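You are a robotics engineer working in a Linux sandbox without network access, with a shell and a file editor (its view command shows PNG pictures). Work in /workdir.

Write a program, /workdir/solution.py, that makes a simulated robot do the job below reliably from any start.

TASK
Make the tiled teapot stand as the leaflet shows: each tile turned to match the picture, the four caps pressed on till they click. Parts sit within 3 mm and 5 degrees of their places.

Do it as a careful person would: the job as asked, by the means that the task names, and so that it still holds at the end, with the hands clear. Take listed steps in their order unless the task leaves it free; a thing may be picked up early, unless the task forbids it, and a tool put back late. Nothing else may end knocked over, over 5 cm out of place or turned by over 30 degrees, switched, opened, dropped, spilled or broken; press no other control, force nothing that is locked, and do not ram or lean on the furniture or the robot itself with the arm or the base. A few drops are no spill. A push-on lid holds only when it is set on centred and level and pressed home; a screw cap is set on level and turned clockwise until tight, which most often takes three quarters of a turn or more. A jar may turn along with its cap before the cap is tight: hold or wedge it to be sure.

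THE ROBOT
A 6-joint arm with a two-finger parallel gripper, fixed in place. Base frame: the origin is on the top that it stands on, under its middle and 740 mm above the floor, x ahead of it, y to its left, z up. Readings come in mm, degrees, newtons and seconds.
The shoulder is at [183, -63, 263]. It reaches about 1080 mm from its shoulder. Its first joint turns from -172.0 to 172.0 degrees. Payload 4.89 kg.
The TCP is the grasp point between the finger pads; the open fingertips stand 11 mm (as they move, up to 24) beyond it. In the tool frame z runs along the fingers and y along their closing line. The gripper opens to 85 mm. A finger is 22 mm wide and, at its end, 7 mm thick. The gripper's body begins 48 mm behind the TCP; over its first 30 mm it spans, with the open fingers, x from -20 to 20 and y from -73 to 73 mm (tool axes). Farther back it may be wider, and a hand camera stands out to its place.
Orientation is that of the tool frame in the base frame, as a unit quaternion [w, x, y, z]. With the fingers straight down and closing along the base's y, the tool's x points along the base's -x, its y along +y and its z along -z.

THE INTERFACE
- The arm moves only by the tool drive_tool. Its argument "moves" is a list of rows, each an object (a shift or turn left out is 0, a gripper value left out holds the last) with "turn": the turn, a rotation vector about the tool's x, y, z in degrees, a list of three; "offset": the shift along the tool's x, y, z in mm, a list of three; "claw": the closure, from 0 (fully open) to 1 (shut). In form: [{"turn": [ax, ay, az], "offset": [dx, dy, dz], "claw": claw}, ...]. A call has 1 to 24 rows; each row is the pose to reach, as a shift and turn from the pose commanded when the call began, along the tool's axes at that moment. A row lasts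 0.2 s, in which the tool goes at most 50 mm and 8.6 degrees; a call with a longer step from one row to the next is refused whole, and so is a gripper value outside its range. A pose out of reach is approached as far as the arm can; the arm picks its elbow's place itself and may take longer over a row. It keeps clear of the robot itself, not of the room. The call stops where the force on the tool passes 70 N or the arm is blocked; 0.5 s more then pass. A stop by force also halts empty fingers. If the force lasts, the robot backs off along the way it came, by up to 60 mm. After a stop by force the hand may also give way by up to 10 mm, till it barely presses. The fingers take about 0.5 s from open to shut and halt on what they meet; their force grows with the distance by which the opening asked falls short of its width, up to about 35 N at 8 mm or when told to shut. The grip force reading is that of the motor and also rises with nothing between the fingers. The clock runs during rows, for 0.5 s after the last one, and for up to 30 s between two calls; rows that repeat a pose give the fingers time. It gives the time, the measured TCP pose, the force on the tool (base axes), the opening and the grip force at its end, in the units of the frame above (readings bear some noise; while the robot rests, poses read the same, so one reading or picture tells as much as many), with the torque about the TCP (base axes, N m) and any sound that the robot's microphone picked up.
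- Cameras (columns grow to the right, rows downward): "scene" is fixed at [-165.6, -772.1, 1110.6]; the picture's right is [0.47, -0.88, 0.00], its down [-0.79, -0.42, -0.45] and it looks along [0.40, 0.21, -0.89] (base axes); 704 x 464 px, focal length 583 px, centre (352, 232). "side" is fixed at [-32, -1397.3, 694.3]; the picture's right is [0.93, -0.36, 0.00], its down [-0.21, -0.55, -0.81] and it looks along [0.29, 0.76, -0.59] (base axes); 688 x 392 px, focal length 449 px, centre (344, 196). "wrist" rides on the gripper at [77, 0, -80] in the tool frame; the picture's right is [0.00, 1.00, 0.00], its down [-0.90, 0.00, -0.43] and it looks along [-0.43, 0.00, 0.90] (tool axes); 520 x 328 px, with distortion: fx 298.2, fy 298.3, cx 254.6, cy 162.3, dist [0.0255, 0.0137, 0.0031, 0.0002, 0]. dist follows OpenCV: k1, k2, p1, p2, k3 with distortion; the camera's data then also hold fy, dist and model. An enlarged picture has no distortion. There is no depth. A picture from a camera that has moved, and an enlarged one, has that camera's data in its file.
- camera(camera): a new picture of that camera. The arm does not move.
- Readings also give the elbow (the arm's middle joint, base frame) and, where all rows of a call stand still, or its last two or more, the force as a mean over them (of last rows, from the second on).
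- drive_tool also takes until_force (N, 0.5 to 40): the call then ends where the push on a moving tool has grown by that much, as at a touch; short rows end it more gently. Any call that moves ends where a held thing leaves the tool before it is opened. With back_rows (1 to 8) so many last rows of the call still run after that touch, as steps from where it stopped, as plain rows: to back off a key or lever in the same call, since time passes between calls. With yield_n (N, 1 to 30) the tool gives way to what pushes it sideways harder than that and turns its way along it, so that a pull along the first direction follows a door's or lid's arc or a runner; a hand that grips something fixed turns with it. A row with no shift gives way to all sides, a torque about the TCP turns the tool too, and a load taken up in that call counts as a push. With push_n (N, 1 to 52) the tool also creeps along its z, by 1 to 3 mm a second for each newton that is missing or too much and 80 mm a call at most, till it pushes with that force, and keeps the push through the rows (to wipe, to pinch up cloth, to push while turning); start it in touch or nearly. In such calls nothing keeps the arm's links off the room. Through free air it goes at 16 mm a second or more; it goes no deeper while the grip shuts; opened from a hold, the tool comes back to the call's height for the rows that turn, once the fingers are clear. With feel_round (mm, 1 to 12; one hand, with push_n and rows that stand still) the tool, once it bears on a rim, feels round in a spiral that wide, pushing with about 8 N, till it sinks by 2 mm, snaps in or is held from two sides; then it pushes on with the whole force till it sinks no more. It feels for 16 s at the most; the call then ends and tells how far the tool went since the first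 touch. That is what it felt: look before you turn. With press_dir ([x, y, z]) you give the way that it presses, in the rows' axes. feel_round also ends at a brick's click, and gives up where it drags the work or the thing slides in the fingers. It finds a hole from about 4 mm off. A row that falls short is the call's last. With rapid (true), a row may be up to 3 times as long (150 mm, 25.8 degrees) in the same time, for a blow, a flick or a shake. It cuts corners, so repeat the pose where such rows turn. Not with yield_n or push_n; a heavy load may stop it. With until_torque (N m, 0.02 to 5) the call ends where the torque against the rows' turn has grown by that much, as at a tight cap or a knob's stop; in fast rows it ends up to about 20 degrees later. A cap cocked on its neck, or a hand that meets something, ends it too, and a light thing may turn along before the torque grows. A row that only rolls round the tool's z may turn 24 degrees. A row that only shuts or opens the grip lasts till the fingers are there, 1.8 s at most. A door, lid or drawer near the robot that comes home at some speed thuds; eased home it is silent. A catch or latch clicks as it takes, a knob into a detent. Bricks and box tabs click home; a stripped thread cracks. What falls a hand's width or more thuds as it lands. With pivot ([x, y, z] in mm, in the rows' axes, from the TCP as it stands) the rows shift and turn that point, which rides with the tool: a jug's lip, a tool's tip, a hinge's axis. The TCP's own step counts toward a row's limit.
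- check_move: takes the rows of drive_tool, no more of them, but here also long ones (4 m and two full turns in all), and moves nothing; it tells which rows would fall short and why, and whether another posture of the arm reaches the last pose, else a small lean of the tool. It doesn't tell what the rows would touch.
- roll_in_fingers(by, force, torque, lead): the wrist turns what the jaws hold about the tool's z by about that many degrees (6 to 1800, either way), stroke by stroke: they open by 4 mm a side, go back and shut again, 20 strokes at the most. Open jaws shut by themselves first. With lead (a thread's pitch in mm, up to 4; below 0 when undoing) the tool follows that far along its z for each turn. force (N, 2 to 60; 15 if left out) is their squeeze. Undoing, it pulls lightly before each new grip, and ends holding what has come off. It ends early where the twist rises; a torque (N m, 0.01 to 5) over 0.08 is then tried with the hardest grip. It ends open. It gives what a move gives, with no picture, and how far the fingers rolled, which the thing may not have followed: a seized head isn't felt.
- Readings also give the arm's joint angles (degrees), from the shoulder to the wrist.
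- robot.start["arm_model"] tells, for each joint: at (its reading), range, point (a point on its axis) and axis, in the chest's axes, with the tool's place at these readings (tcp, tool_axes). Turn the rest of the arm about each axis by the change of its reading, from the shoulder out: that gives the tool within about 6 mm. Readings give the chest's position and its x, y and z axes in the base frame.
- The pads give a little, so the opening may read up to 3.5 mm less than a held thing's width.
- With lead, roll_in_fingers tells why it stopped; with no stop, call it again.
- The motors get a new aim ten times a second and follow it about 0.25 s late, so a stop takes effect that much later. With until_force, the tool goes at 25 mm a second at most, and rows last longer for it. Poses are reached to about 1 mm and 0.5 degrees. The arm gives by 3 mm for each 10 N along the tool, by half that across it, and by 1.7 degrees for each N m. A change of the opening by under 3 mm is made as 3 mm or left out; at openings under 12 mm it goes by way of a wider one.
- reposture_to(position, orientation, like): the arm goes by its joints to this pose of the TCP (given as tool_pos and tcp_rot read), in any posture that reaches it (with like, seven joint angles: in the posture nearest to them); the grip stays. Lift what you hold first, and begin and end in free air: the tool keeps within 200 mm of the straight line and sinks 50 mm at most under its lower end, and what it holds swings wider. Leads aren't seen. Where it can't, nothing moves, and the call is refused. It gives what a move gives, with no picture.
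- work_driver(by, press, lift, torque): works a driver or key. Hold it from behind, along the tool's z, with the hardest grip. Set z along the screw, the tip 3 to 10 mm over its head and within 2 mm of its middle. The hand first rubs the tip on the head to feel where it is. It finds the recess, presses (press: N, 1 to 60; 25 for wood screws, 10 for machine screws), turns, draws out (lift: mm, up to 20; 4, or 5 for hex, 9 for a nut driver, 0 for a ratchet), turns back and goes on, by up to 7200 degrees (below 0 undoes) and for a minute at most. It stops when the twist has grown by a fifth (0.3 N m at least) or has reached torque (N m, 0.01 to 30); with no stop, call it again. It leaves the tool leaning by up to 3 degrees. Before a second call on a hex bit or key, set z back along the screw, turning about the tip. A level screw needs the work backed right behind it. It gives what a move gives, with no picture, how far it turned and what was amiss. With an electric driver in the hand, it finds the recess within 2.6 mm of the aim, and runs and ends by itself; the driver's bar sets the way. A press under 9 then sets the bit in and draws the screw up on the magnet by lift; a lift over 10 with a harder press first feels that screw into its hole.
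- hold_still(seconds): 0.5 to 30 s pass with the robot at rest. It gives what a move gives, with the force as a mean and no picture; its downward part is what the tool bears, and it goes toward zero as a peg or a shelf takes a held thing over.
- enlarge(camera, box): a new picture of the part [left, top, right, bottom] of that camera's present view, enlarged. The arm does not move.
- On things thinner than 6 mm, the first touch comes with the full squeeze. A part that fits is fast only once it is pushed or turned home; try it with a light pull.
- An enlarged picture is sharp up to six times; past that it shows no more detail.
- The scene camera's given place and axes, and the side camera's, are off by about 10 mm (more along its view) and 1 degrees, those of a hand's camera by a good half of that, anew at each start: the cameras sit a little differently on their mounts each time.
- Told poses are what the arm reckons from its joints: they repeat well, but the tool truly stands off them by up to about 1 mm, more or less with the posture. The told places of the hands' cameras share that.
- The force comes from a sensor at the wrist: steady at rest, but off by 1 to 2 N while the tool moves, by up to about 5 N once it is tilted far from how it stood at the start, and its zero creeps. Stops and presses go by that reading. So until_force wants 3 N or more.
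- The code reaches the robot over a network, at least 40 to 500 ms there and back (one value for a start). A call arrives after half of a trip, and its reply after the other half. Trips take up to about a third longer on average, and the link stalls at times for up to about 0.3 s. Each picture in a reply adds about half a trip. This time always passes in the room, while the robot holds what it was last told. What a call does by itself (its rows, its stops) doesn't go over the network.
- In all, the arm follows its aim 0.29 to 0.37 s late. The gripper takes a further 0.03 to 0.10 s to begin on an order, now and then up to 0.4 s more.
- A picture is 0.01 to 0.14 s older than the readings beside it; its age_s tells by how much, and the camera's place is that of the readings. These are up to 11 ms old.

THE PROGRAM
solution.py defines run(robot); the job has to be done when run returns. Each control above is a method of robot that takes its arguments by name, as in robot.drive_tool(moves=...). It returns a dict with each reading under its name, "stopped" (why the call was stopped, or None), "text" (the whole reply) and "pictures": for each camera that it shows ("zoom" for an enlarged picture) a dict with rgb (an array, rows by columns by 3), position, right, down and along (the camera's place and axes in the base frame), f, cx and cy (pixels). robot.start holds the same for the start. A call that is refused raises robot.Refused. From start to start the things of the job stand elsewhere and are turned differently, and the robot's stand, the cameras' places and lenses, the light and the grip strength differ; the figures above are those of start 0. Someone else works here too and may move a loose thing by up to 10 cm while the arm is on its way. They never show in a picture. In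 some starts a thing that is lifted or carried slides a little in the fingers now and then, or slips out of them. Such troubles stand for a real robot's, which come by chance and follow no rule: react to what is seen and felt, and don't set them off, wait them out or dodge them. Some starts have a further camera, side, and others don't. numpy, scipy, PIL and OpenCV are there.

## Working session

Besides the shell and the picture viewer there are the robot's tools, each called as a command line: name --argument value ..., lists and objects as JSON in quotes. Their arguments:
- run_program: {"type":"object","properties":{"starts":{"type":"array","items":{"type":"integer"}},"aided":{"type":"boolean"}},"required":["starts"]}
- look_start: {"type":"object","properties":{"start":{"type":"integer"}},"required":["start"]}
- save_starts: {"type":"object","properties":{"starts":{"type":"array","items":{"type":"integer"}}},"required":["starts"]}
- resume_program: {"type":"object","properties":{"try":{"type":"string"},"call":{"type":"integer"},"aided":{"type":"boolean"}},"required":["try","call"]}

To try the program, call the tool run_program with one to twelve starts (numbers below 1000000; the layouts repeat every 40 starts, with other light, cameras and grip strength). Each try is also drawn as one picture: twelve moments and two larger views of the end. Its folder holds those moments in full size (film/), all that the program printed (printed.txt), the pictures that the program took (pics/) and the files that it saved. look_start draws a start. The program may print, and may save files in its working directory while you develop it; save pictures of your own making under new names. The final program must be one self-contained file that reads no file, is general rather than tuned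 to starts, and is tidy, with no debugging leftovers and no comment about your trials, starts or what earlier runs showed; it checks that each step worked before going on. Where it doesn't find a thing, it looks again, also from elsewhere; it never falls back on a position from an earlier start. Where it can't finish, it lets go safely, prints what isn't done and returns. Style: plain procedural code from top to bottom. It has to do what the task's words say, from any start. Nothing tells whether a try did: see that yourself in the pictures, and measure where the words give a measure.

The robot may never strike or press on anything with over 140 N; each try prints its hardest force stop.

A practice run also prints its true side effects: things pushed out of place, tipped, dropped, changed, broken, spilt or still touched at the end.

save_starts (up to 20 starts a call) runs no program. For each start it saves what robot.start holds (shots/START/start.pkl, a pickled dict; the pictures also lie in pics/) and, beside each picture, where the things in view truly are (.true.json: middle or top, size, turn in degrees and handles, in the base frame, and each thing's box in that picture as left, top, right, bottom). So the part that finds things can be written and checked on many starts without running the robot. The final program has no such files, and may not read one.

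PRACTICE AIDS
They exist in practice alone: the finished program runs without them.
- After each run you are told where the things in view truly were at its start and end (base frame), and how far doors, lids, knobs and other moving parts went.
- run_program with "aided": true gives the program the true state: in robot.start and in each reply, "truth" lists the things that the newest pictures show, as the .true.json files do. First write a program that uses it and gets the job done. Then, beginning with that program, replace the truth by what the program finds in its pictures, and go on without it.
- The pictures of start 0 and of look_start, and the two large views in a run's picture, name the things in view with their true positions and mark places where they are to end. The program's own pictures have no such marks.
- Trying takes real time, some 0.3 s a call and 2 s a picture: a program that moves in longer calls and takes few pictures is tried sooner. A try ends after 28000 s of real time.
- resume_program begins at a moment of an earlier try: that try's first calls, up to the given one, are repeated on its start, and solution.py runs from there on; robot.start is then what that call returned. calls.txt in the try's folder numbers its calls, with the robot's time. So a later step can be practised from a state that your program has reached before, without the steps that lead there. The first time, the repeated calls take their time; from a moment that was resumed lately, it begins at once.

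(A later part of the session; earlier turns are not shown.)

```bash
cd /workdir && cat src/7_main.py && cat t18.py
```

```text
# ---------------------------------------------------------------- the job

def new_place(kind, T, symmetry, lift, closing=None, entry=(0, 0, 0)):
    """A part's place in the base's frame, with where the part has been seen once it is fitted.

    A part is let go of at its place plus entry, after coming straight down by lift.
    closing is the axis along which there is room for the fingers.
    """
    return SimpleNamespace(kind=kind, pose=T, symmetry=symmetry, lift=lift, closing=closing,
                           entry=np.array(entry, float), seen=None)


def leaflet_places():
    """The parts' places in the leaflet's order."""
    rail_z, tile_z, cap_z = BASE_TOP + 7, BASE_TOP + TILE_THICK / 2, BASE_TOP + 14 + CAP_HALF
    for y in (-PIN_AT, PIN_AT):
        yield new_place("rail", pose(0, y, rail_z), 180, 27)
    yield new_place("flower tile", pose(z=tile_z), 90, 18)
    for turn, out in ((90, 0), (270, 0), (0, 1), (180, -1)):
        yield new_place("border tile", pose(rz=turn) @ pose(TILE_PITCH, 0, tile_z), 360, 18, abs(out), (3 * out, 0, 0))
    for turn, out in ((0, 1), (90, -1), (180, -1), (270, 1)):
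        corner = pose(rz=turn) @ pose(TILE_PITCH, TILE_PITCH, tile_z)
        yield new_place("corner tile", corner, 360, 18, 0, (18 * out, 0, 0))
    for x in (-PIN_AT, PIN_AT):
        yield new_place("rail", pose(x, 0, rail_z, rz=90) @ pose(rx=180), 180, 14, entry=(0, 0, 6.5))
    for turn in range(0, 360, 90):
        yield new_place("cap", pose(rz=turn) @ pose(PIN_AT, PIN_AT, cap_z), 15, 15.5)


def begin(robot):
    """Takes in the first readings. The scene camera is aimed at the middle of the work area."""
    start = robot.start
    arm.robot, arm.chest, arm.held = robot, start["chest position"], None
    arm.model = {name: np.array(value, float) for name, value in start["arm_model"].items()}
    arm.hub, arm.side, arm.clicks, arm.adrift = arm.model["point"][0][:2], 1, 0, False
    note(start)
    arm.aim, arm.camera_fix = arm.tool, np.eye(4)
    arm.lens = as_view(start["pictures"]["wrist"])
    arm.camera_mount, arm.pictures = inv(arm.tool) @ arm.lens.told, 1
    eye, along = (np.array(start["pictures"]["scene"][key]) for key in ("position", "along"))
    room.middle = eye - along * eye[2] / along[2]
    room.leaflet, room.base, room.known, room.surveys = None, None, False, 0
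    room.hints, room.bad_grips, room.used_spots = [], [], []
    room.places = list(leaflet_places())
    room.turned_up = new_place("face-down tile", pose(rx=180), 90, 0)      # how a tile on its face has to end


def let_go():
    """Ends a step that went wrong with an empty hand."""
    if arm.held:
        note(arm.robot.hold_still(seconds=1))
        if arm.width > arm.held.width - 5:
            set_down()
        else:
            add_hint(arm.held.kind, at_height(arm.tool @ arm.held.grip, 10), 3)
            arm.held = None


def next_place():
    return next((place for place in room.places if place.seen is None), None)


def next_step(failures):
    """Does the next thing that the leaflet asks for. Returns False when nothing is left."""
    let_go()
    if not room.known:
        views = survey()
        find_base_and_leaflet(views)
        calibrate()
        room.leaflet = measure("leaflet", room.leaflet, views, 16, LEVEL, fine=8)[0]
        gather_hints(views)
        room.known = True
    place = next_place()
    log("=====", place and place.kind, place and place.pose[:2, 3], dev_state())  # DEV
    if failures > 1 or place is None or place.entry[2]:     # the tiles have to be right before an upper rail goes on
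        review(littered=failures > 0 and place is not None)
        place = next_place()
    if place is not None:
        take_side(place)
        if fetch(place):
            put_in(place)
        settle(place)
        arm.clicks, room.bad_grips, room.used_spots = 0, [], []
    return place is not None


def withdraw(start):
    """Takes the empty hand well clear of the stand."""
    try:
        let_go()
        if not travel(start, OPEN):
            look_at(room.middle, 430, yaws_near(present_yaw()))
    except (Trouble, arm.robot.Refused) as trouble:
        print(f"Not done: taking the hand away, as {trouble}.")


def run(robot):
    """Works through the leaflet. A step that fails is begun anew from what can be seen."""
    robot = DevRobot(robot)  # DEV
    begin(robot)
    start, failures, busy = arm.tool, 0, True
    dev_begin(robot)  # DEV
    while busy and failures < 14 and room.surveys < 12:
        try:
            busy, failures = next_step(failures), 0
        except (Trouble, robot.Refused) as trouble:
            failures += 1
            print(f"A step failed: {trouble}.")
            log("TROUBLE", trouble)  # DEV
        finally:  # DEV
            dev_save()  # DEV
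    withdraw(start)
    missing = [place.kind for place in room.places if place.seen is None]
    print("Not done: " + ", ".join(missing or ["the last check"]) if busy else "The stand is finished.")
import glob,re,collections
C=collections.Counter(); n=0; hang=[]
for f in sorted(glob.glob('runs/0*/log.txt')):
    r=int(f[5:8])
    if r not in (27,28,32,33,35,41,42,43,45): continue
    L=[l.rstrip() for l in open(f) if not re.search('check:|anchor|SWUNG',l)]; n+=1; kind=None
    for i,l in enumerate(L):
        if '=====' in l:
            m=re.search(r'===== (.*) \[ *(-?\d+)\. +(-?\d+)\.\]',l); kind=m and m.group(1); upper=kind=='rail' and abs(int(m.group(2)))>50
        if 'TROUBLE' in l and 'left the tool' in l:
            C['upper rail' if upper else kind]+=1
            if kind=='cap' or upper: print(f[5:-8],kind,l[:10],[re.sub(' +',' ',m[13:60]) for m in L[i:i+30] if '->' in m][:1],re.sub(' +',' ',[m for m in L if 'calibrated' in m][-1][22:42]) if r not in(42,45) else '')
        if 'lowered' in l and upper:
            h=[float(m.split('rail top')[1].split()[1]) for m in L[i:i+32] if 'rail top' in m and int(m[6:9])==int(l[6:9])]
            if h: hang.append((f[5:-8],h,re.sub(' +',' ',l[19:70])))
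print(n,C); print(len(hang))
for h in hang:
    if max(h[1])>1.2: print(h)
```

```bash
cd /workdir && python t18.py | cut -c1-220; cat src/2_shapes.py
```

```text
028_start15 cap [1389|260] [' -> [ 323.16 -422.81 6. ] yaw 0.0 tilt 0.0 '] [ 530.29 -270.22 
033_start45 cap [1694|195] [' -> [ 424.17 -286.71 6. ] yaw 0.0 tilt 0.0 '] [411.29 89.55 0. 
033_start45 cap [2148|257] [' -> [274.06 411.32 6. ] yaw 0.0 tilt 0.0 q 0'] [411.29 89.55 0. 
033_start52 cap [1092|172] [' -> [ 164.57 -788.29 8.78] yaw -25.26 tilt 8'] [ 315.71 -490.98 
033_start54 rail [ 830|145] [' -> [ 421.59 -839.87 16.01] yaw 98.68 tilt 17'] [ 321.79 -556.33 
033_start93 rail [ 789|147] [' -> [ 367.86 -839.89 17.57] yaw 91.19 tilt 17'] [ 284.95 -522.6 
035_start84 cap [ 920|159] [' -> [ 297.43 -731.71 15. ] yaw 0.0 tilt 0.0 '] [ 347.35 -539.58 
035_start85 rail [1000|164] [' -> [682.44 -83.67 16.16] yaw 136.58 tilt 179.'] [411.67 89.07 0. 
035_start88 cap [1040|188] [' -> [ 406.45 -221.93 17. ] yaw 119.49 tilt 8'] [ 275.12 -555.97 
035_start88 cap [1274|225] [' -> [ 533.63 -504.7 8.21] yaw -168.38 tilt '] [ 275.12 -555.97 
041_start123 rail [1013|199] [' -> [ 481.26 -503.92 7.77] yaw 77.89 tilt 18'] [ 296.13 -554.43 
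041_start91 rail [1191|178] [' -> [ 37.76 454.64 7.17] yaw 81.04 tilt 180.0'] [405.78 56.09 0. 
041_start91 rail [1237|185] [' -> [ 35.49 455.05 7.14] yaw 78.7 tilt 180.0 '] [405.78 56.09 0. 
043_start21 rail [1109|180] [' -> [694.46 -88.72 16.38] yaw 141.48 tilt 180.'] [412.96 69.94 0. 
043_start21 rail [1170|188] [' -> [ 599.66 -216.83 16.28] yaw 134.11 tilt 1'] [412.96 69.94 0. 
045_start25 rail [1057|158] [' -> [ 439.33 -799.64 16.28] yaw 91.24 tilt 18'] 
66 Counter({'border tile': 17, 'rail': 11, 'upper rail': 9, 'corner tile': 8, 'cap': 7, 'flower tile': 2})
118
('027_start1', [5.58, 1.68, 5.88, -0.22, -0.12], '[ 0.24 0.1 0.05 -0.13 0.05 0.06] F [ 1.2 -0.8 ')
('027_start12', [2.48, 6.58, 2.38, 6.38, 2.18, 0.38, 0.58], '[-0.21 0.38 0.15 -0.06 -0.01 0.05] F [-0.2 -0.2 ')
('027_start13', [6.08, 6.08, 6.08, 5.98, 5.68, 5.98, -0.32, -0.42], '[-0.08 0.01 -0.98 -0.03 -0.03 -0.19] F [ 0.1 -0.7 ')
('027_start7', [5.88, 6.08, 5.78, 6.08, -0.02, 0.08], '[-0. 0.02 -0.29 -0.16 0. -0.07] F [-1.5 1.1 ')
('028_start15', [5.08, -0.42, -0.42], '[-0.84 0.24 -7.87 -0.26 0.03 0.28] F [-0.1 0.5 ')
('028_start47', [5.98, 1.88, 5.98, 1.78, 5.78, 0.18, -0.12], '[ 0.4 -0.01 -0.52 -0.1 0.12 0.09] F [0.2 0.2 2.')
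('028_start8', [5.68, -0.42, -0.32], '[-0.1 0.03 -0.76 0.04 -0.01 0.03] F [0.4 0.3 3.')
('028_start9', [1.08, 5.38, -0.52, -0.52], '[ 0.08 -0.23 -0.35 -0.09 0.01 0.07] F [-0.4 -0.3 ')
('033_start11', [6.68, -0.02, 0.18], '[-0.18 0.11 -0.35 0.1 -0.19 0.24] F [-0.2 -0.1 ')
('033_start41', [4.88, -0.22, -0.42], '[ 0.29 0.8 0.36 -0.16 -0.05 0.08] F [-0.9 0.8 ')
('033_start45', [6.78, 6.08, 1.58, 5.88, 1.78, 5.78, 0.98, -0.02], '[-0.23 -0.28 -1.43 -0.05 -0.12 0.09] F [ 0.1 0.3 ')
('033_start50', [3.18, 11.58, -0.82, -0.82], '[-0.07 0.03 -4.94 -0.02 0.41 -0.05] F [ 0.1 -0.9 ')
('033_start52', [6.68, 0.28, 0.08], '[ 0.13 0.42 -0.79 -0.07 -0.26 0.06] F [-0.3 0.2 ')
('033_start93', [1.28, 6.08, 1.28, 6.08, -0.42, -0.42], '[-0.33 -0.41 -6.04 -0.12 -0.04 -0.13] F [-0.6 -0.1 ')
('033_start98', [6.28, -0.32, -0.22], '[ 0.31 -0.01 -0.95 0.08 -0.26 0.05] F [0. 0. 2.')
('035_start80', [3.28, 5.98, -0.72, -0.42], '[-0.46 -0. -1.66 0.03 0.38 0.05] F [ 0.3 -0.4 ')
('035_start81', [5.78, -0.22, -0.12], '[-0.34 -0.01 -0.19 0.09 -0.09 -0.02] F [-0.2 0. ')
('035_start82', [1.78, 5.88, 1.68, 5.88, 0.08, -0.02], '[-0.26 0.09 -8.84 -0.06 0.04 0.09] F [-1. 0.5 ')
('035_start85', [6.18, 6.08, 6.08, 6.08, 5.98, -0.22, -0.12], '[-0.7 -0.07 -0.42 -0.17 -0.27 0.07] F [ 0.1 0.1 ')
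('035_start85', [1.78, 5.68, -0.22, -0.02], '[-0.21 0.26 0.09 -0.02 -0.19 -0.04] F [ 0.7 -0.2 ')
('035_start91', [5.88, 5.88, 5.68, 6.18, 5.98, 5.68, 1.68, 5.78], '[-0.08 0.24 -2.48 -0.16 0.24 -0.11] F [0.5 0.6 0.')
('035_start92', [1.58, 6.28, 1.48, 6.08, -0.22, -0.32], '[ 0.07 0.03 -0.08 0.07 0.24 -0.04] F [-1.3 -0.9 ')
('035_start94', [13.08, 6.08, -0.12, 0.18], '[ 0.63 0.3 -3.57 -0.04 -0.29 0.05] F [-1.4 -0.8 ')
('041_start126', [6.98, 1.88, 6.98, 0.28, 0.38], '[-0.11 -0.04 0.05 0.01 0.19 0.13] F [ 0.9 -0.1 ')
('041_start138', [6.18, 0.28, 0.48], '[-0.14 -0.06 -0.62 0.08 -0.2 0.08] F [0.3 0.5 0.')
('041_start91', [6.18, 1.48, 6.28, -0.02, -0.22], '[ 0.3 -0.3 0.06 -0.08 0.02 0.14] F [0.1 1.3 2.')
('041_start95', [5.88, -0.22, -0.32], '[-0.26 -0.51 -0.8 0.19 0.43 0.08] F [1.5 0.8 2.')
('041_start96', [2.18, 6.28, 0.38, 0.38], '[-0.04 -0.38 -0.73 -0.04 -0.18 -0.12] F [-1.2 0.2 ')
('043_start21', [6.08, 0.08, 0.08], '[ 0.22 0.16 -0.48 0.06 -0.16 0.01] F [-0.6 -0.6 ')
('043_start22', [6.58, 1.88, 6.48, 0.18, 0.08], '[ 0.11 -0.07 -0.35 -0.03 0.04 0.15] F [0. 0.6 3.')
('043_start24', [1.88, 6.78, 1.78, 6.78, 1.78, 6.08], '[ 0.2 0.12 -0.12 -0.02 -0.09 0.01] F [ 0.7 -0.5 ')
('043_start29', [-0.02, 19.18, 1.18, 19.18, 1.68, 19.28, 1.68, 19.08, 1.58, 19.18, 1.68, 18.88, 1.58, 18.88], '[-0.24 0.52 -0.11 0.02 -0.22 0.02] F [-0.6 -0.6 ')
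('043_start29', [6.08, -0.02, -0.32], '[ 0.59 -0.35 -7.56 -0.08 0.16 0.25] F [-1.6 0.6 ')


# ---------------------------------------------------------------- what the things look like
# A part's frame has its origin in the part's middle and z up as it sits in the stand.
# A rail lies along x, its full-length half down. A tile's outer side is towards +x, +y.

GREEN, YELLOW, WHITE = (45, 115, 65), (215, 175, 40), (215, 215, 215)
RED, BLUE = (180, 70, 40), (35, 65, 150)
# Weights on log(red, green, blue) by which a material's edge makes a step of at least 1.
SLATE, BRASS, WOOD = (5, -14, 5), (3.3, 2.2, -5.5), (15, -9, -6)
PAPER, CLAY, DARK = (7, -19, 14), (3, -3, 9), (-2, -2, -2)
TILE_HALF, TILE_THICK = 23.72, 13.0
TILE_RIM = TILE_HALF * np.array([(1, 1), (-1, 1), (-1, -1), (1, -1)])
CAP_HALF = 6.0
TILES = ("flower tile", "border tile", "corner tile")
PARTS = TILES + ("rail", "cap")


def disc(x, y, radius):
    """The outline of a circle."""
    angle = np.radians(np.arange(0, 360, 5))
    return np.c_[x + radius * np.cos(angle), y + radius * np.sin(angle)]


def petal(root, tip, half_width):
    """The outline of a painted petal or leaf."""
    t = np.linspace(0, 1, 25)
    way = np.subtract(tip, root)
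    bulge = np.outer(half_width * np.abs(np.sin(np.pi * t ** 0.8)) ** 0.95, unit(way)[::-1] * (1, -1))
    spine = root + np.outer(t, way)
    return np.r_[spine + bulge, (spine - bulge)[-2:0:-1]]


def lifted(outline, z):
    return np.c_[outline, np.full(len(outline), z)]


def tile_pattern(kind):
    """The painted shapes of a tile as (colour, outline), the undermost first."""
    if kind == "flower tile":
        rays = disc(0, 0, 1)[::9]
        return ([(GREEN, TILE_RIM)] + [(YELLOW, petal(0.55 * ray, 21.67 * ray, 3.97)) for ray in rays[::2]]
                + [(WHITE, petal(0.2 * ray, 28.67 * ray, 4.11)) for ray in rays[1::2]]
                + [(RED, disc(0, 0, 5.32))])
    if kind == "border tile":
        return ([(BLUE, TILE_RIM), (WHITE, disc(-47.9, 0, 58.65)), (YELLOW, disc(-47.9, 0, 54.3)),
                 (RED, petal((-20.6, 0), (1.38, 0), 3.87))]
                + [(GREEN, petal((-22.5, 0), (-4.2, y), 4.07)) for y in (-15.44, 15.44)]
                + [(WHITE, disc(17.81, y, 2.2)) for y in (-14.47, 0, 14.47)])
    return ([(BLUE, TILE_RIM), (WHITE, disc(-48.3, -48.3, 59.2)), (YELLOW, disc(-48.3, -48.3, 54.84))]
            + [(WHITE, petal((-4.7, -4.7), tip, 3.64)) for tip in ((17.6, 17.6), (15.17, -2), (-2, 15.17))]
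            + [(RED, disc(-4.8, -4.8, 2.92))])


@lru_cache(None)
def tile_face(kind):
    """A tile's face in the middle of a white picture 64 mm wide, at 10 pixels to the mm."""
    face = np.full((640, 640, 3), WHITE, np.uint8)
    for colour, outline in tile_pattern(kind):
        cv2.fillPoly(face, [np.round(outline * 10 + 319.5).astype(np.int32)], colour)
    beside = np.abs(np.arange(640) - 319.5) > 10 * TILE_HALF
    face[beside] = face[:, beside] = WHITE
    return face.astype(np.float32)


def rounded_box(low, high, radius):
    """Points that span a box with rounded edges."""
    ways = unit(np.array(list(product((-1, 0, 1), repeat=3)), float))
    return (box_corners(np.add(low, radius), np.subtract(high, radius))[:, None] + radius * ways).reshape(-1, 3)


@lru_cache(None)
def bodies(kind):
    """The convex pieces that a thing is made of, as (points, material)."""
    if kind == "leaflet":
        return [(apply(pose(ry=LEAFLET_LEAN), box_corners((0, -210, 0), (0, 210, 300))), PAPER)]
    if kind == "base":
        return [(rounded_box((-97, -97, 0), (97, 97, BASE_TOP), 0.8), SLATE)]
    if kind == "rail":
        return [(rounded_box((-91, -9, -7), (91, 9, 0), 0.6), WOOD),
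                (rounded_box((-72.6, -9, -7), (72.6, 9, 7), 0.6), WOOD)]
    if kind == "cap":
        profile = ((7.6, -CAP_HALF), (7.95, -5.6), (7.95, 4.5), (7.5, 4.9), (4, 5.6), (0, CAP_HALF))
        return [(np.vstack([lifted(disc(0, 0, radius), z) for radius, z in profile]), BRASS)]
    half = np.array([TILE_HALF, TILE_HALF, TILE_THICK / 2])
    return [(box_corners(-half, half), None if kind in TILES else CLAY)]


@lru_cache(None)
def half_size(kind):
    return np.abs(shell(kind, np.eye(4))).max(0)


def shell(kind, T):
    """Points that span a thing at T."""
    return apply(T, np.vstack([points for points, _ in bodies(kind)]))


def shifted(kind, A, B):
    """How far any point of a thing goes, at most, from one pose to another."""
    return length(shell(kind, A) - shell(kind, B)).max()


def walk_round(ring, spacing):
    """Evenly spaced points on a closed line, and the line's direction at each."""
    sides = np.roll(ring, -1, axis=0) - ring
    ends = np.cumsum(length(sides))
    walked = np.arange(spacing / 2, ends[-1], spacing)
    k = np.searchsorted(ends, walked)
    return ring[k] + sides[k] - unit(sides[k]) * (ends[k] - walked)[:, None], unit(sides[k])


@lru_cache(None)
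def markings(kind):
    """Paint edges and hole rims on a part's flat faces: rows of point, direction, colour step."""
    rows = [np.zeros((0, 9))]
    for x, z in product((-PIN_AT, PIN_AT), (0, -7)) if kind == "rail" else ():
        points, ways = walk_round(lifted(disc(x, 0, 3.6), z)[::1 if z == 0 else -1], 0.7)
        rows.append(np.c_[points, ways, np.tile(DARK, (len(points), 1))])
    if kind == "face-down tile":
        points, ways = walk_round(lifted(TILE_RIM, TILE_THICK / 2), 1.5)
        rows.append(np.c_[points, ways, np.tile(CLAY, (len(points), 1))])
    for _, outline in tile_pattern(kind)[1:] if kind in TILES else ():
        points, ways = walk_round(lifted(outline, TILE_THICK / 2), 1.5)
        inward = ways[:, 1::-1] * (-1, 1)
        probes = np.array([points[:, :2] + inward * step for step in (0.9, 0.25, -0.25, -0.9)])
        column, row = np.clip(probes * 10 + 320, 0, 639).astype(int).transpose(2, 0, 1)
        deep, inside, outside, far = np.log(tile_face(kind)[row, column])
        plain = (length(deep - inside) + length(far - outside) == 0) & (length(inside - outside) > 0)
        rows.append(np.c_[points, ways, 14 * unit(inside - outside)][plain])
    return np.vstack(rows)


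def finger_bodies(width):
    """Boxes round the fingers and their links, in the tool frame."""
    side, tip = width / 2, tip_reach(width)
    pad = np.r_[box_corners((-12, side - 0.5, tip - 40), (12, side + 9, tip + 0.7)),
                box_corners((-13, side, tip - 40), (13, side + 17, tip - 30))]
    link = box_corners((-20, side - 3, -55), (20, side + 35, tip - 36))
    return [points * (1, sign, 1) for points in (pad, link) for sign in (-1, 1)]
```

```bash
cd /workdir && cat src/1_motion.py
```

```text
"""Assembles the tiled teapot stand in the leaflet's order.

The two lower rails go onto the base's pins, then come the nine tiles, the two upper
rails and the four caps. Each part is found and measured with the hand camera, turned
over on the bare table if need be, lowered into its place by touch, and checked there:
a tile by sight, a rail by touch and sight, a cap by its click.

Lengths are in mm and angles in degrees. A pose is a 4 x 4 matrix, in the robot's
base frame unless it is said to be in another one.
"""
import re
from functools import lru_cache
from itertools import product, takewhile
from types import SimpleNamespace

import cv2
import numpy as np
from scipy.ndimage import gaussian_filter1d
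from scipy.spatial.transform import Rotation

OPEN = 85.0                # the gripper's widest opening
FINGER_HALF = 11.0         # half a finger's width
TRAVEL_Z = 90.0            # height of the TCP at which a held part clears the stand
SURVEY_Z = 330.0           # height of the TCP at which the hand clears the leaflet
POST = (-110.0, -135.0)    # where the mast on the robot's pedestal stands
COLUMN = 72.0              # the radius of the robot's foot
BASE_TOP, BOARD_TOP = 14.0, 9.0
PIN_AT, TILE_PITCH = 82.0, 48.0
LEAFLET_LEAN = 30.0
UP = np.array([0.0, 0.0, 1.0])

arm = SimpleNamespace()    # the robot, its last readings and its calibration
room = SimpleNamespace()   # what has been seen on the table


class Trouble(Exception):
    """A step did not work out."""


# ---------------------------------------------------------------- geometry

def pose(x=0.0, y=0.0, z=0.0, rx=0.0, ry=0.0, rz=0.0):
    """The pose with this shift and this rotation vector."""
    T = np.eye(4)
    T[:3, :3] = cv2.Rodrigues(np.radians([float(rx), float(ry), float(rz)]))[0]
    T[:3, 3] = x, y, z
    return T


def numbers(T):
    """The shift and rotation vector of a pose."""
    return np.r_[T[:3, 3], Rotation.from_matrix(T[:3, :3]).as_rotvec(degrees=True)]


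def inv(T):
    return np.linalg.inv(T)


def apply(T, points):
    return np.asarray(points, float) @ T[:3, :3].T + T[:3, 3]


def length(v):
    return np.linalg.norm(v, axis=-1)


def unit(v):
    return v / (length(v)[..., None] + 1e-12)


def wrap(angle, period=360.0):
    return (angle + period / 2) % period - period / 2


def bearing(v):
    return np.degrees(np.arctan2(v[1], v[0]))


def heading(T):
    """Where the x axis of a pose points, seen from above."""
    return bearing(T[:2, 0])


def tilt(T):
    """The angle between the z axis of a pose and straight up."""
    return np.degrees(np.arccos(np.clip(T[2, 2], -1, 1)))


def apart(A, B):
    """The distance between two poses, seen from above."""
    return length(A[:2, 3] - B[:2, 3])


def downward(place, yaw, lean=(0, 0, 0)):
    """The tool pose with the fingers down and the camera towards yaw, then leant over."""
    return pose(*place, *lean) @ pose(rz=yaw) @ pose(rx=180)


def yaw_and_lean(T):
    """The yaw and lean with which downward gives a tool pose."""
    lean = unit(np.cross(T[:3, 2], UP)) * (180 - tilt(T))
    return heading(pose(0, 0, 0, *-lean) @ T), lean


def at_height(T, z):
    return pose(z=z - T[2, 3]) @ T


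def box_corners(low, high):
    return np.array(list(product(*zip(low, high))), float)


def box_distance(points, low, high):
    """How far points lie outside a box; below zero inside it."""
    beyond = np.maximum(np.subtract(low, points), np.subtract(points, high))
    return length(np.maximum(beyond, 0)) + np.minimum(beyond.max(-1), 0)


# ---------------------------------------------------------------- the arm's shape

def tip_reach(width):
    """How far the fingertips stand beyond the TCP at this opening."""
    return np.sqrt(57.15 ** 2 - (width / 2 - 5.7) ** 2) - 32.95


def arm_frames(angles):
    """A point on each joint's axis, the axes and the tool pose at these joint angles."""
    model = arm.model
    T, points, axes = pose(*arm.chest), [], []
    for point, axis, turn in zip(model["point"], model["axis"], angles - model["at"]):
        points.append(apply(T, point))
        axes.append(T[:3, :3] @ axis)
        step = pose(0, 0, 0, *(axis * turn))
        step[:3, 3] = point - step[:3, :3] @ point
        T = T @ step
    tool = pose(*model["tcp"])
    tool[:3, :3] = model["tool_axes"].T
    return np.array(points), np.array(axes), T @ tool


def solve_joints(T, angles):
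    """Joint angles near the given ones that reach T, with the joints' places and axes; or None."""
    for _ in range(25):
        points, axes, tool = arm_frames(angles)
        turn = cv2.Rodrigues(T[:3, :3] @ tool[:3, :3].T)[0].ravel()
        miss = np.r_[T[:3, 3] - tool[:3, 3], 200 * turn]
        if length(miss) < 0.3:
            return angles, points, axes
        J = np.c_[np.cross(axes, tool[:3, 3] - points), 200 * axes].T
        step = np.degrees(J.T @ np.linalg.solve(J @ J.T + 4 * np.eye(6), miss))
        angles = angles + step * min(1, 20 / np.abs(step).max())
    return None


def obstacle_distance(points):
    """How far points are from the leaflet's stand and from the robot's pedestal."""
    distance = box_distance(points, (-165, -190, 55), (165, 105, 100))
    if room.leaflet is None:
        return distance
    sheet = box_distance(apply(inv(room.leaflet @ pose(ry=LEAFLET_LEAN)), points), (0, -213, -10), (20, 213, 303))
    prop = box_distance(apply(inv(room.leaflet), points), (100, -213, -10), (195, 213, 150))
    return np.minimum(distance, np.minimum(sheet, prop))


def hand_balls(T, width):
    """The middles and radii of balls that cover the hand; the first six are the fingers."""
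    side = width / 2
    balls = [(0, s * y, z, r) for y, z, r in
             ((side + 3, 12, 11), (side + 6, -10, 14), (side + 12, -35, 20), (44, -66, 22)) for s in (-1, 1)]
    balls = np.array(balls + [(0, 0, -90, 38), (0, 0, -125, 42), (0, 0, -180, 50),
                              (0, 0, -242, 60), (82, 0, -91, 30)], float)
    return apply(T, balls[:, :3]), balls[:, 3]


def hand_room(T, width):
    """The least gap between the hand, with its camera and what it holds, and the obstacles."""
    middles, radii = hand_balls(T, width)
    gap = (np.minimum(obstacle_distance(middles), reach_of(middles) - COLUMN) - radii).min()
    if arm.held:
        half = half_size(arm.held.kind)
        edges = np.linspace(*np.split(box_corners(-half, half), 2), 9)
        gap = min(gap, obstacle_distance(apply(T @ arm.held.grip, edges)).min())
    return gap


def hand_height(T):
    """How far the hand's body and camera are above the stand or any part that may lie there."""
    middles, radii = hand_balls(T, 0)
    over_stand = length(middles[:, :2] - room.middle[:2]) < 135 + radii
    return (middles[:, 2] - radii - np.where(over_stand, 41, 23))[6:].min()


def reach_of(places):
    """How far places are from the arm's first joint, seen from above."""
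    return length(places[..., :2] - arm.hub)


def to_easy_reach(places):
    """The level way from places to the ring round the robot where the arm works best."""
    out = (places - np.r_[arm.hub, 0]) * (1, 1, 0)
    return (500 + 70 * arm.side) * unit(out) - out


def arm_room(path, angles):
    """The least gap that the arm's links keep on a path from these joint angles.

    What a joint has left of its range, and what the elbow lacks of being folded or straight, counts as a gap too.
    """
    least, (low, high) = np.inf, arm.model["range"].T
    for T in path:
        solved = solve_joints(T, angles)
        if solved is None or least < -15:
            return -np.inf
        angles, points, axes = solved
        shoulder, elbow, wrist1, wrist2 = points[2:6]
        thick = np.r_[np.linspace(shoulder, elbow + 131 * axes[1], 10), [elbow + 20 * axes[1], elbow + 75 * axes[1]]]
        thin = np.r_[np.linspace(elbow, wrist1, 16), np.linspace(wrist1 - 20 * axes[1], wrist2, 5)]
        least = min(least, obstacle_distance(thick).min() - 62, obstacle_distance(thin).min() - 44,
                    thin[:, 2].min() - 85, length(thin[:, :2] - POST).min() - 130,
                    length(apply(T, (0, 0, -230)) - shoulder) - 128, 7 * (158.7 - angles[3]), 4 * (angles[3] - 4),
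                    5 * np.minimum(angles - low, high - angles)[low < high].min())
    return least


def wrist_side():
    """1 if the forearm ends on the robot's side of the tool, -1 if it ends beyond it."""
    return int(np.sign(arm.angles[5]))


def usual_angles(T, side):
    """Rough joint angles that reach T with the elbow up and the wrist on this side."""
    out = apply(T, (0, 0, -242))[:2] - arm.hub
    first = bearing(out) - np.degrees(np.arcsin(min(1, 134 / length(out))))
    raised = np.degrees(np.arcsin(np.clip((length(out) - 20 - 100 * side) / 817, 0.2, 0.95)))
    half_turn = 90 + 90 * side
    return np.array([first, raised, 0, 180 - 2 * raised, half_turn - raised, 90 * side,
                     wrap(first - yaw_and_lean(T)[0] + half_turn)])


def best_posture(*path):
    """The gap that the links keep on a path, and the wrist's side for it.

    The wrist changes sides only with an empty hand, and all work at a place is done from one side.
    """
    at_stand = length(path[-1][:2, 3] - room.middle[:2]) < 130 and path[-1][2, 3] < 200
    for side in [wrist_side()] if arm.held else [arm.side] if at_stand else sorted({arm.side, 1}):
        gap = arm_room(path, usual_angles(path[0], side))
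        if gap > 8:
            break
    return gap, side


def can_be_at(T, width):
    return hand_room(T, width) > 3 and best_posture(T)[0] > 12


def above(T, height, up=UP):
    """The tool pose this far above T; aslant where the arm's reach or an overhang asks for it."""
    out, along = unit(to_easy_reach(T[:3, 3])), unit(np.cross(T[:3, 1], UP))
    slants = [*np.outer((0, 0.15, 0.3), out), *np.outer((0.6, 1.2, 2, 3), along * np.sign(along @ out))]
    poses = [pose(*height * (up + slant)) @ T for slant in slants]
    need = min(8, hand_room(T, arm.width) - 1)
    free = [P for P in poses if all(hand_room(between, arm.width) > need for between in line(T, P, 12))] or poses
    return next((P for P in free[:3] if best_posture(P)[0] > 14), free[0])


# ---------------------------------------------------------------- moving

def line(A, B, step=45.0, turn=8.0):
    """Poses from A (left out) to B, at most one row apart."""
    way = numbers(inv(A) @ B)
    count = int(max(1, np.ceil(length(way[:3]) / step), np.ceil(length(way[3:]) / turn)))
    return [A @ pose(*(way * (k + 1) / count)) for k in range(count)]


def sweep(A, B, spin, curved, detour, timing):
    """Poses from A to B, straight or curved round the robot, while the hand spins."""
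    a, b = complex(*(A[:2, 3] - arm.hub)), complex(*(B[:2, 3] - arm.hub))
    (yaw, lean_a), (_, lean_b) = yaw_and_lean(A), yaw_and_lean(B)
    t = np.linspace(0, 1, 600)
    track = a + (b - a) * t
    if curved:
        track = np.interp(t, (0, 1), np.abs([a, b])) * np.exp(1j * np.interp(t, (0, 1), np.angle([a, b])))
    place = np.c_[arm.hub[0] + track.real, arm.hub[1] + track.imag, np.interp(t, (0, 1), (A[2, 3], B[2, 3]))]
    place += np.outer(np.interp(t, (0, 0.25, 0.75, 1), (0, 1, 1, 0)), detour)
    turned = spin * np.interp(t, timing, (0, 1))
    effort = np.maximum(length(np.diff(place, axis=0)) / 38,
                        (np.abs(np.diff(turned)) + np.diff(t) * length(lean_b - lean_a)) / 7)
    effort = np.r_[0, np.cumsum(effort + 1e-6)]
    picks = np.searchsorted(effort, np.linspace(0, effort[-1], int(effort[-1]) + 2)[1:-1])
    return [downward(place[k], yaw + turned[k], lean_a + (lean_b - lean_a) * t[k]) for k in picks] + [B]


def rows_for(path):
    """The rows for a path, with turns that run on past half a circle."""
    rows, turn = [], np.zeros(3)
    for T in path:
        way = numbers(inv(arm.aim) @ T)
        turn = way[3:] - 360 * unit(way[3:]) * (length(way[3:] - turn) > 180)
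        rows.append({"offset": way[:3].tolist(), "turn": turn.tolist()})
    return rows


def robot_objection(path):
    """What the robot has against a path, such as that it would meet itself; or nothing."""
    rows = list(takewhile(lambda row: length(row["turn"]) < 290, rows_for(path)))
    picks = np.unique(np.linspace(len(rows) - 1, 0, min(24, len(rows))).round().astype(int))
    text = arm.robot.check_move(moves=[rows[k] for k in picks])["text"]
    if "short by" in text: log("check:", path[-1][:3, 3], text[text.index("("):][:90])  # DEV
    return text if "short by" in text else ""


def note(reply):
    """Keeps the readings of a reply."""
    w, x, y, z = reply["tcp_rot"]
    arm.tool = pose(*reply["tool_pos"], *Rotation.from_quat([x, y, z, w]).as_rotvec(degrees=True))
    arm.angles = np.array(reply["joint angles"], float)
    arm.width = reply["grip_width"]
    arm.force = np.array(reply["ft_force"], float)  # DEV
    arm.reply = reply
    arm.clicks += len(re.findall("^heard:.*(snap|click)", reply["text"], re.MULTILINE))
    dev_note(reply)  # DEV


def drive(path, width=None, from_row=0, **options):
    """Runs the tool along a path, with this opening from a row on. Returns False if it was stopped or fell short."""
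    for first in range(0, len(path), 24):
        piece = path[first:first + 24]
        rows = rows_for(piece)
        if width is not None:
            rows[from_row]["claw"] = float(np.clip(1 - width / OPEN, 0, 1))
        note(arm.robot.drive_tool(moves=rows, **options))
        if arm.reply["stopped"] or "out of reach" in arm.reply["text"]:
            arm.aim, arm.adrift = arm.tool, True
            return False
        arm.aim = piece[-1]
    return True


def reposture(T, like=None):
    """Takes the tool by the joints to a pose nearby, in free air. This also gives the robot its aim anew."""
    log("anchor", numbers(inv(T) @ arm.tool))  # DEV
    x, y, z, w = Rotation.from_matrix(T[:3, :3]).as_quat().tolist()
    like = arm.angles if like is None else like
    try:
        note(arm.robot.reposture_to(position=T[:3, 3].tolist(), orientation=[w, x, y, z], like=like.tolist()))
        arm.aim, arm.adrift = T, False
    except arm.robot.Refused:
        log("REPOSTURE refused")  # DEV
        arm.aim = arm.tool
        move(T, T)


def routes(A, B):
    """Paths from A to B that keep the hand off the obstacles, the simplest first."""
    spin = wrap(yaw_and_lean(B)[0] - yaw_and_lean(A)[0])
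    back = -room.leaflet[:3, 0] if room.leaflet is not None else np.zeros(3)
    easy = unit(to_easy_reach((A[:3, 3] + B[:3, 3]) / 2))
    need = min(12, hand_room(A, arm.width) - 1, hand_room(B, arm.width) - 1)
    detours = [(0, 0, 0), 50 * (back + UP), 90 * easy + 40 * UP, 130 * UP, 125 * (back + UP),
               130 * easy + 260 * UP, (140, 0, 30)]
    for detour, timing, curved, turn in product(detours, ((0, 1), (0.3, 0.7), (0, 0.4), (0.6, 1)), (True, False),
                                                (spin, spin - np.copysign(360, spin))):
        path = sweep(A, B, turn, curved, detour, timing)
        if all(hand_room(T, arm.width) > need and hand_height(T) > 10 for T in path):
            yield path


def at_travel_height(T):
    return above(T, max(0, TRAVEL_Z - T[2, 3], 35 - hand_height(T)))


def take_route(T, width, onward, gap):
    """Takes the tool up, over and down to T, on a route that leaves the links about this gap, if there is one."""
    start, end = at_travel_height(arm.aim), at_travel_height(T)
    rise = line(arm.aim, start) if start[2, 3] > arm.aim[2, 3] + 1 else []
    need, asked = min(40, gap, arm_room([arm.aim, *rise], arm.angles)) - 6, 0
    for middle in routes(start, end):
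        path = rise + middle + line(end, T, step=25)
        if arm_room([*path, *onward], arm.angles) <= need:
            continue
        objection = robot_objection([*path, *onward])
        if not objection:
            if not drive(path + [T], width) and arm.reply["stopped"]:
                raise Trouble("the arm stopped on its way: " + arm.reply["stopped"])
            arrived = arm.aim is T
            if arrived and (arm.adrift or length((arm.tool - T)[:3, 3]) > 1.8):
                reposture(T)
            return arrived
        asked += 1
        if "(row 1:" in objection and (rise or asked > 10):
            place = arm.aim[:3, 3]
            reposture(downward(place + 40 * unit(to_easy_reach(place)) + 70 * UP, yaw_and_lean(arm.aim)[0]))
            raise Trouble("the arm was in its own way")
        if asked == (2 if "no clear posture" in objection else 14):
            break
    return False


def swing_wrist(side):
    """Swings the wrist over to a side, at a spot well in front of the leaflet."""
    points = [apply(pose(*arm.hub, rz=turn), (400, 0, 150)) for turn in range(-110, 111, 10)]
    points = [point for point in points if apply(inv(room.leaflet), point)[0] < -300]
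    for point in sorted(points, key=lambda point: length(point - room.middle))[:4]:
        yaw = usual_angles(downward(point, 0), side)[0] + 90
        T = downward(point, yaw + 180 * (abs(wrap(yaw - yaw_and_lean(arm.aim)[0])) > 90))
        if take_route(T, None, (), 20):
            reposture(T, usual_angles(T, side))
            log("SWUNG", side, point, arm.angles)  # DEV
            if wrist_side() == side:
                return
    raise Trouble("the wrist cannot be swung over")


def turn_from_mast():
    """Turns the arm away from the mast, which bars its way outward, if it is drawn in beside it."""
    turn = np.clip(arm.angles[0], -80, 80) - arm.angles[0]
    turned = pose(*arm.hub, rz=turn) @ pose(*-arm.hub) @ at_travel_height(arm.aim)
    return abs(turn) > 10 and reach_of(arm.aim[:3, 3]) < 330 and take_route(turned, None, (), 20)


def travel(T, width=None, onward=()):
    """Takes the tool to T through free air, if there is a way there and on through the onward poses."""
    if hand_room(T, max(arm.width, width or 0)) < 3:
        return False
    end = at_travel_height(T)
    gap, side = best_posture(end, *line(end, T, step=25), *onward)
    if gap > 8 and side != wrist_side():
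        swing_wrist(side)
    return gap > 8 and (take_route(T, width, onward, gap) or (turn_from_mast() and take_route(T, width, onward, gap)))


def move(*poses, step=45.0, width=None):
    """Runs the tool straight from pose to pose, over short ways that should be free."""
    path = [T for A, B in zip((arm.aim, *poses), poses) for T in line(A, B, step)]
    if not drive(path, width):
        raise Trouble("the arm did not get there: " + (arm.reply["stopped"] or "out of reach"))


def feel_towards(T, force=5.0, step=2.0):
    """Moves slowly towards T till the tool touches something. Returns how far it fell short."""
    way, adrift = unit((T - arm.aim)[:3, 3]), arm.adrift
    if drive(line(arm.aim, T, step=step), until_force=force):
        return 0.0
    if "as was asked" not in (arm.reply["stopped"] or ""):
        raise Trouble("the arm did not get there: " + (arm.reply["stopped"] or "out of reach"))
    short = way @ (T - arm.tool)[:3, 3]
    arm.aim, arm.adrift = pose(*-short * way) @ T, adrift
    return short


def push_down(force, **options):
    """Lets the tool push straight down with this force."""
    drive([arm.aim] * 6, push_n=force, press_dir=(-arm.aim[2, :3]).tolist(), **options)
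    arm.aim, arm.adrift = arm.tool, True
```

```bash
cd /workdir && cat src/3_vision.py src/4_spot.py
```

```text
# ---------------------------------------------------------------- pictures

def as_view(picture):
    """A picture of the hand camera with its lens, its told pose and the hand's state."""
    axes = np.transpose([picture["right"], picture["down"], picture["along"]])
    view = SimpleNamespace(rgb=np.asarray(picture["rgb"], np.float32), focal=picture["f"],
                           centre=np.array([picture["cx"], picture["cy"]]) - 0.5,
                           told=pose(*picture["position"], *Rotation.from_matrix(axes).as_rotvec(degrees=True)))
    view.size = np.array(view.rgb.shape[1::-1])
    view.light = (view.rgb + 6) ** 2.2
    view.clear = np.pad(np.ones(view.size[::-1] - 4, np.uint8), 2)
    for points in finger_bodies(arm.width):
        hide(view, apply(arm.tool, points))
    return view


def camera_of(view):
    return view.told @ arm.camera_fix


def project(view, points, camera=None):
    """The pixels at which points are seen, and the pixels to the mm there."""
    local = apply(inv(camera_of(view) if camera is None else camera), points)
    scale = view.focal / np.maximum(local[..., 2], 5)
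    return local[..., :2] * scale[..., None] + view.centre, scale


def hide(view, points):
    """Leaves what lies behind a convex body out of all that is measured in a view."""
    cv2.fillConvexPoly(view.clear, cv2.convexHull(project(view, points)[0].round().astype(np.int32)), 0)


def sample(image, pixels):
    return cv2.remap(image, pixels.astype(np.float32), None, cv2.INTER_LINEAR, borderMode=cv2.BORDER_REPLICATE)


def take_view(points=None, margin=6.0, of_held=False):
    """A new picture from the hand camera, enlarged round the points if any are given."""
    lens = SimpleNamespace(**{**vars(arm.lens), "told": arm.tool @ arm.camera_mount})
    low, size = np.zeros(2), lens.size
    if points is not None:
        pixels, scale = project(lens, points)
        low = np.clip(pixels.min(0) - margin * scale.max(), 0, lens.size)
        high = np.clip(pixels.max(0) + margin * scale.max(), 0, lens.size)
        size = lens.size * max(1 / 6, *((high - low) / lens.size))
        low = np.clip((low + high - size) / 2, 0, lens.size - size)
    reply = arm.robot.enlarge(camera="wrist", box=[int(round(edge)) for edge in (*low, *(low + size))])
    dev_shot(reply)  # DEV
    view = as_view(reply["pictures"]["zoom"])
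    arm.pictures += 1       # the camera's told place on the hand is averaged over all pictures
    arm.camera_mount = arm.camera_mount @ pose(*numbers(inv(lens.told) @ view.told) / arm.pictures)
    arm.tool = view.told @ inv(arm.camera_mount)
    if arm.held and not of_held:
        half = half_size(arm.held.kind) + 2
        hide(view, apply(arm.tool @ arm.held.grip, box_corners(-half, half)))
    return view


# ---------------------------------------------------------------- measuring a pose by edges

def visible_edges(kind, T, view):
    """The edges that a view should show of a thing at T, in rows like those of markings."""
    eye = apply(inv(T), camera_of(view)[:3, 3])
    marks = markings(kind)
    rows = [marks[unit(eye - marks[:, :3])[:, 2] * np.where(marks[:, 2] < 0, -1, 1) > 0.3]]
    pieces = [(points[cv2.convexHull(project(view, apply(T, points))[0].astype(np.float32),
                                     clockwise=True, returnPoints=False).ravel()], material)
              for points, material in bodies(kind) if material is not None]
    for ring, material in pieces:
        points, ways = walk_round(ring, max(np.sqrt(length(np.ptp(ring, axis=0))) / 5, 2.5 * length(eye) / view.focal))
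        outer = np.ones(len(points), bool)
        for other, other_material in pieces:
            if other_material is material and other is not ring:
                border = project(view, apply(T, other))[0].astype(np.float32)
                outer &= [cv2.pointPolygonTest(border, pixel, True) < 0.5
                          for pixel in project(view, apply(T, points))[0]]
        rows.append(np.c_[points, ways, np.tile(material, (len(points), 1))][outer])
    return np.vstack(rows)


def find_edges(edges, T, view, reach):
    """Seeks these edges of a thing at T in a view, up to reach mm to either side."""
    points, ways, colours = np.split(edges, 3, axis=1)
    pixels, scale = project(view, apply(T, points))
    along = unit(project(view, apply(T, points + 0.1 * ways))[0] - pixels)
    outward = along[:, ::-1] * (-1, 1)
    step = max(0.5, reach * np.median(scale) / 14)
    offsets = step * np.arange(-20, 21)
    track = pixels[:, None] + offsets[:, None] * outward[:, None]
    soft = cv2.GaussianBlur(view.light, (0, 0), min(step + 0.3, 6))
    light = sum(sample(soft, track + 2 * k * step * along[:, None]) for k in range(-2, 3))

    shade = (np.log(light) * colours[:, None]).sum(2) / 2.2
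    drop = -gaussian_filter1d(shade, 1.5, axis=1, order=1)
    clear = cv2.erode(sample(view.clear, track), np.ones((1, 9), np.uint8)) > 0
    peak = clear & (drop >= np.roll(drop, 1, axis=1)) & (drop >= np.roll(drop, -1, axis=1))
    nearness = np.exp(-(offsets / max(1.5, reach * np.median(scale))) ** 2)
    best = (np.sqrt(np.maximum(drop, 0)) * peak * nearness)[:, 6:-6].argmax(1) + 6
    around = np.arange(len(best))[:, None], best[:, None] + np.arange(-6, 7)

    window = light[around]
    slope = np.maximum((np.diff(window, axis=1) * (window[:, -1:] - window[:, :1])).sum(2), 0).astype(float) ** 2
    shift = offsets[best] + step * slope @ np.arange(-5.5, 6) / (slope.sum(1) + 1e-9)
    seen = clear[:, 20]
    found = seen & peak[around][:, 6] & (shade[around][:, 0] - shade[around][:, -1] > 1)
    return SimpleNamespace(view=view, points=points[found], outward=outward[found], scale=scale[found],
                           pixels=(pixels + shift[:, None] * outward)[found], seen=seen.sum(), total=len(seen))


def edge_misses(edge_sets, T, change):
    """How far (mm) found edges lie off a thing at T, with T and the camera changed a little."""
    return np.concatenate([
        ((project(e.view, apply(T @ pose(*change[:6]), e.points), camera_of(e.view) @ pose(*change[6:]))[0]
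          - e.pixels) * e.outward).sum(1) / e.scale for e in edge_sets])


def without_glare(view):
    """The view with white patches, where a cap mirrors a lamp, painted like brass."""
    white = np.uint8(cv2.GaussianBlur(view.rgb.min(2), (0, 0), 1) > 232)
    glare = cv2.connectedComponents(np.pad(white, 1, constant_values=1))[1][1:-1, 1:-1, None] > 1
    return SimpleNamespace(**{**vars(view), "light": view.light * np.where(glare, np.float32((1, 1, 0.2)), 1)})


def without_yellow(view):
    """The view with the yellow middle of the stand's picture, against which wood does not show, painted grey."""
    middle = SimpleNamespace(**{**vars(view), "clear": np.ones_like(view.clear)})
    hide(middle, apply(room.base, lifted(disc(0, 0, 60), BASE_TOP + TILE_THICK)))
    yellow = (middle.clear == 0) & (cv2.GaussianBlur(np.log(view.rgb + 10), (0, 0), 0.7) @ (-2, 3, -1) > 0.25)
    rgb = np.where(yellow[..., None], view.rgb[..., 1:2], view.rgb)
    return SimpleNamespace(**{**vars(view), "rgb": rgb, "light": (rgb + 6) ** 2.2})


def measure(kind, T, views, reach, slack, camera_slack=(0,) * 6, fine=0.6):
    """Fits a thing, guessed to be within reach mm of T, to its edges in the views.

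    slack is how far each shift and turn of T may be off. Returns the pose and the
    share of the thing's edges that are seen where they should be. With camera_slack
    it also corrects the camera's place on the hand.
    """
    if kind == "cap":
        views = [without_glare(view) for view in views]
    if kind == "rail":
        views = [without_yellow(view) for view in views]
    change = np.zeros(12)
    slack = np.r_[slack, camera_slack]
    free = np.flatnonzero(slack)
    for stage in np.geomspace(reach, fine, 3 + int(1.5 * np.log2(reach / fine))):
        guess = T @ pose(*change[:6])
        edge_sets = [find_edges(edges, guess, view, stage) for view in views
                     if len(edges := visible_edges(kind, guess, view))]
        scale = np.concatenate([[]] + [e.scale for e in edge_sets])
        if len(scale) < 15:
            return T, 0.0
        blur = np.hypot(stage / 4, 0.3 / scale)
        misses = edge_misses(edge_sets, T, change)
        J = np.transpose([(edge_misses(edge_sets, T, change + 0.01 * way) - misses) / 0.01
                          for way in np.eye(12)[free]])
        for _ in range(6):
            weighted = J.T * 40 * len(views) / len(misses) / (blur ** 2 + misses ** 2)
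            change[free] -= np.linalg.solve(weighted @ J + np.diag(slack[free] ** -2.0),
                                            weighted @ misses + change[free] / slack[free] ** 2)
            misses = edge_misses(edge_sets, T, change)
        arm.camera_fix = arm.camera_fix @ pose(*change[6:])
        change[6:] = 0
    expected = sum(max(e.seen, 0.25 * e.total) for e in edge_sets)
    DEV.last = edge_sets, misses  # DEV
    return T @ pose(*change[:6]), np.sum(np.abs(misses) < np.hypot(fine / 2, 0.7 / scale)) / expected


# ---------------------------------------------------------------- spotting things

CELL = 2.0                 # the size of a pixel in a plan view


def plan_view(views, middle, radius, z):
    """The views laid onto the level plane at height z, as if seen from straight above."""
    steps = np.arange(-radius, radius + 1, CELL)
    places = np.dstack(np.meshgrid(middle[0] + steps, middle[1] + steps, z))
    rgb, weight = 0, 0
    for view in views:
        pixels = project(view, places)[0]
        steepness = unit(camera_of(view)[:3, 3] - places)[..., 2]
        share = sample(view.clear, pixels) * (steepness > 0.62) * steepness ** 12
        shrink = CELL * view.focal / (camera_of(view)[2, 3] - z)
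        rgb = rgb + share[..., None] * sample(cv2.GaussianBlur(view.rgb, (0, 0), 0.35 * shrink), pixels)
        weight = weight + share
    rgb = (rgb / (weight[..., None] + 1e-9)).astype(np.float32)
    shades = np.where(weight[..., None] > 0, np.log(rgb + 10), np.nan).astype(np.float32)
    return SimpleNamespace(places=places, rgb=rgb, shades=shades, known=weight > 0)


def outline_probes(kind):
    """Pairs of points just inside and outside a thing's outline."""
    if kind == "leaflet":
        return [((12, y), (-12, y)) for y in np.linspace(-200, 200, 21)]
    if kind == "cap":
        return [(3 * ray, 16 * ray) for ray in disc(0, 0, 1)[::6]]
    if kind == "rail":
        side = [((x, 3), (x, 17)) for x in np.linspace(-80, 80, 9)] + [((84, y), (99, y)) for y in (-3, 3)]
        return np.r_[side, np.negative(side)]
    inside, outside = (90, 106) if kind == "base" else (19, 33)
    side = [((inside, y), (outside, y)) for y in np.linspace(-0.89, 0.89, 6) * inside]
    return np.r_[side, np.flip(side, 2), np.negative(side), -np.flip(side, 2)]


def outline_scores(kind, plan):
    """For each heading, how well a thing's outline fits at each place of a plan view."""
    probes = outline_probes(kind)
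    layer = cv2.GaussianBlur(plan.shades @ np.float32(bodies(kind)[0][1]), (3, 3), 1) / 2
    size, rim = len(layer), 110
    layer = np.pad(layer, rim, constant_values=np.nan)
    for yaw in range(0, {"leaflet": 360, "rail": 180, "cap": 1}.get(kind, 90), 3):
        cells = np.round(probes @ pose(rz=yaw)[:2, :2].T / CELL).astype(int) + rim
        score = np.zeros((size, size), np.float32)
        for (x0, y0), (x1, y1) in cells:
            step = layer[y0:y0 + size, x0:x0 + size] - layer[y1:y1 + size, x1:x1 + size]
            score += cv2.patchNaNs(step, 0).clip(-1, 1)
        if kind == "leaflet":       # it faces the base
            behind, beside = np.moveaxis((plan.places - room.middle)[..., :2] @ pose(rz=yaw)[:2, :2], 2, 0)
            score *= (behind > 90) & (np.abs(beside) < 260)
        yield yaw, score / len(cells)


def pattern_scores(kind, plan):
    """For each heading, how well a tile's pattern matches at each place of a plan view."""
    cells = CELL * np.dstack(np.meshgrid(np.arange(-12, 13), np.arange(-12, 13)))
    inside = (length(cells) < 24.5).astype(np.float32)
    emphasis = np.eye(3, dtype=np.float32) - 0.17
    picture = plan.rgb @ emphasis
    spread = cv2.filter2D(picture ** 2, -1, inside) - cv2.filter2D(picture, -1, inside) ** 2 / inside.sum()
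    spread = np.sqrt(spread.sum(2) + 12 ** 2 * inside.sum())
    whole = cv2.filter2D(plan.known.astype(np.float32), -1, inside) > 0.95 * inside.sum()
    face = cv2.GaussianBlur(tile_face(kind), (0, 0), 13) @ emphasis
    for yaw in range(0, 90 if kind == "flower tile" else 360, 9):
        pattern = sample(face, cells @ pose(rz=yaw)[:2, :2] * 10 + 319.5)
        pattern = (pattern - pattern[inside > 0].mean(0)) * inside[..., None]
        match = cv2.matchTemplate(picture, pattern / np.linalg.norm(pattern), cv2.TM_CCORR)
        yield yaw, np.pad(match, 12) * whole / spread
    # A tile that mirrors a lamp shows as a white patch, and may be of any kind.
    white = np.float32(plan.rgb.min(2) > 0.85 * plan.rgb.max(2).clip(220))
    yield 0, np.minimum(1.3 * (cv2.filter2D(white, -1, inside) / inside.sum() - cv2.blur(white, (49, 49))), 0.8)


def covers(kind, T, places, margin):
    """Whether places lie within a margin of a thing at T, seen from above."""
    return (np.abs(apply(inv(pose(*T[:3, 3], rz=heading(T))), places)) < half_size(kind) + margin)[..., :2].all(-1)


def spot(kind, plan, least=0.55):
    """Rough poses of the things of a kind in a plan view, as (score, pose), the best first."""
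    best, yaws = np.zeros((2, *plan.known.shape), np.float32)
    for yaw, score in (pattern_scores if kind in TILES else outline_scores)(kind, plan):
        score = cv2.GaussianBlur(score, (0, 0), 0.5 if kind in TILES else 1.2)
        yaws[score > best] = yaw
        best = np.maximum(best, score)
    found = []
    while best.max() > least and len(found) < 12:
        cell = np.unravel_index(best.argmax(), best.shape)
        T = pose(*plan.places[cell], rz=yaws[cell])
        found.append((best[cell], T))
        best[covers(kind, T, plan.places, 8)] = 0
    return found
```

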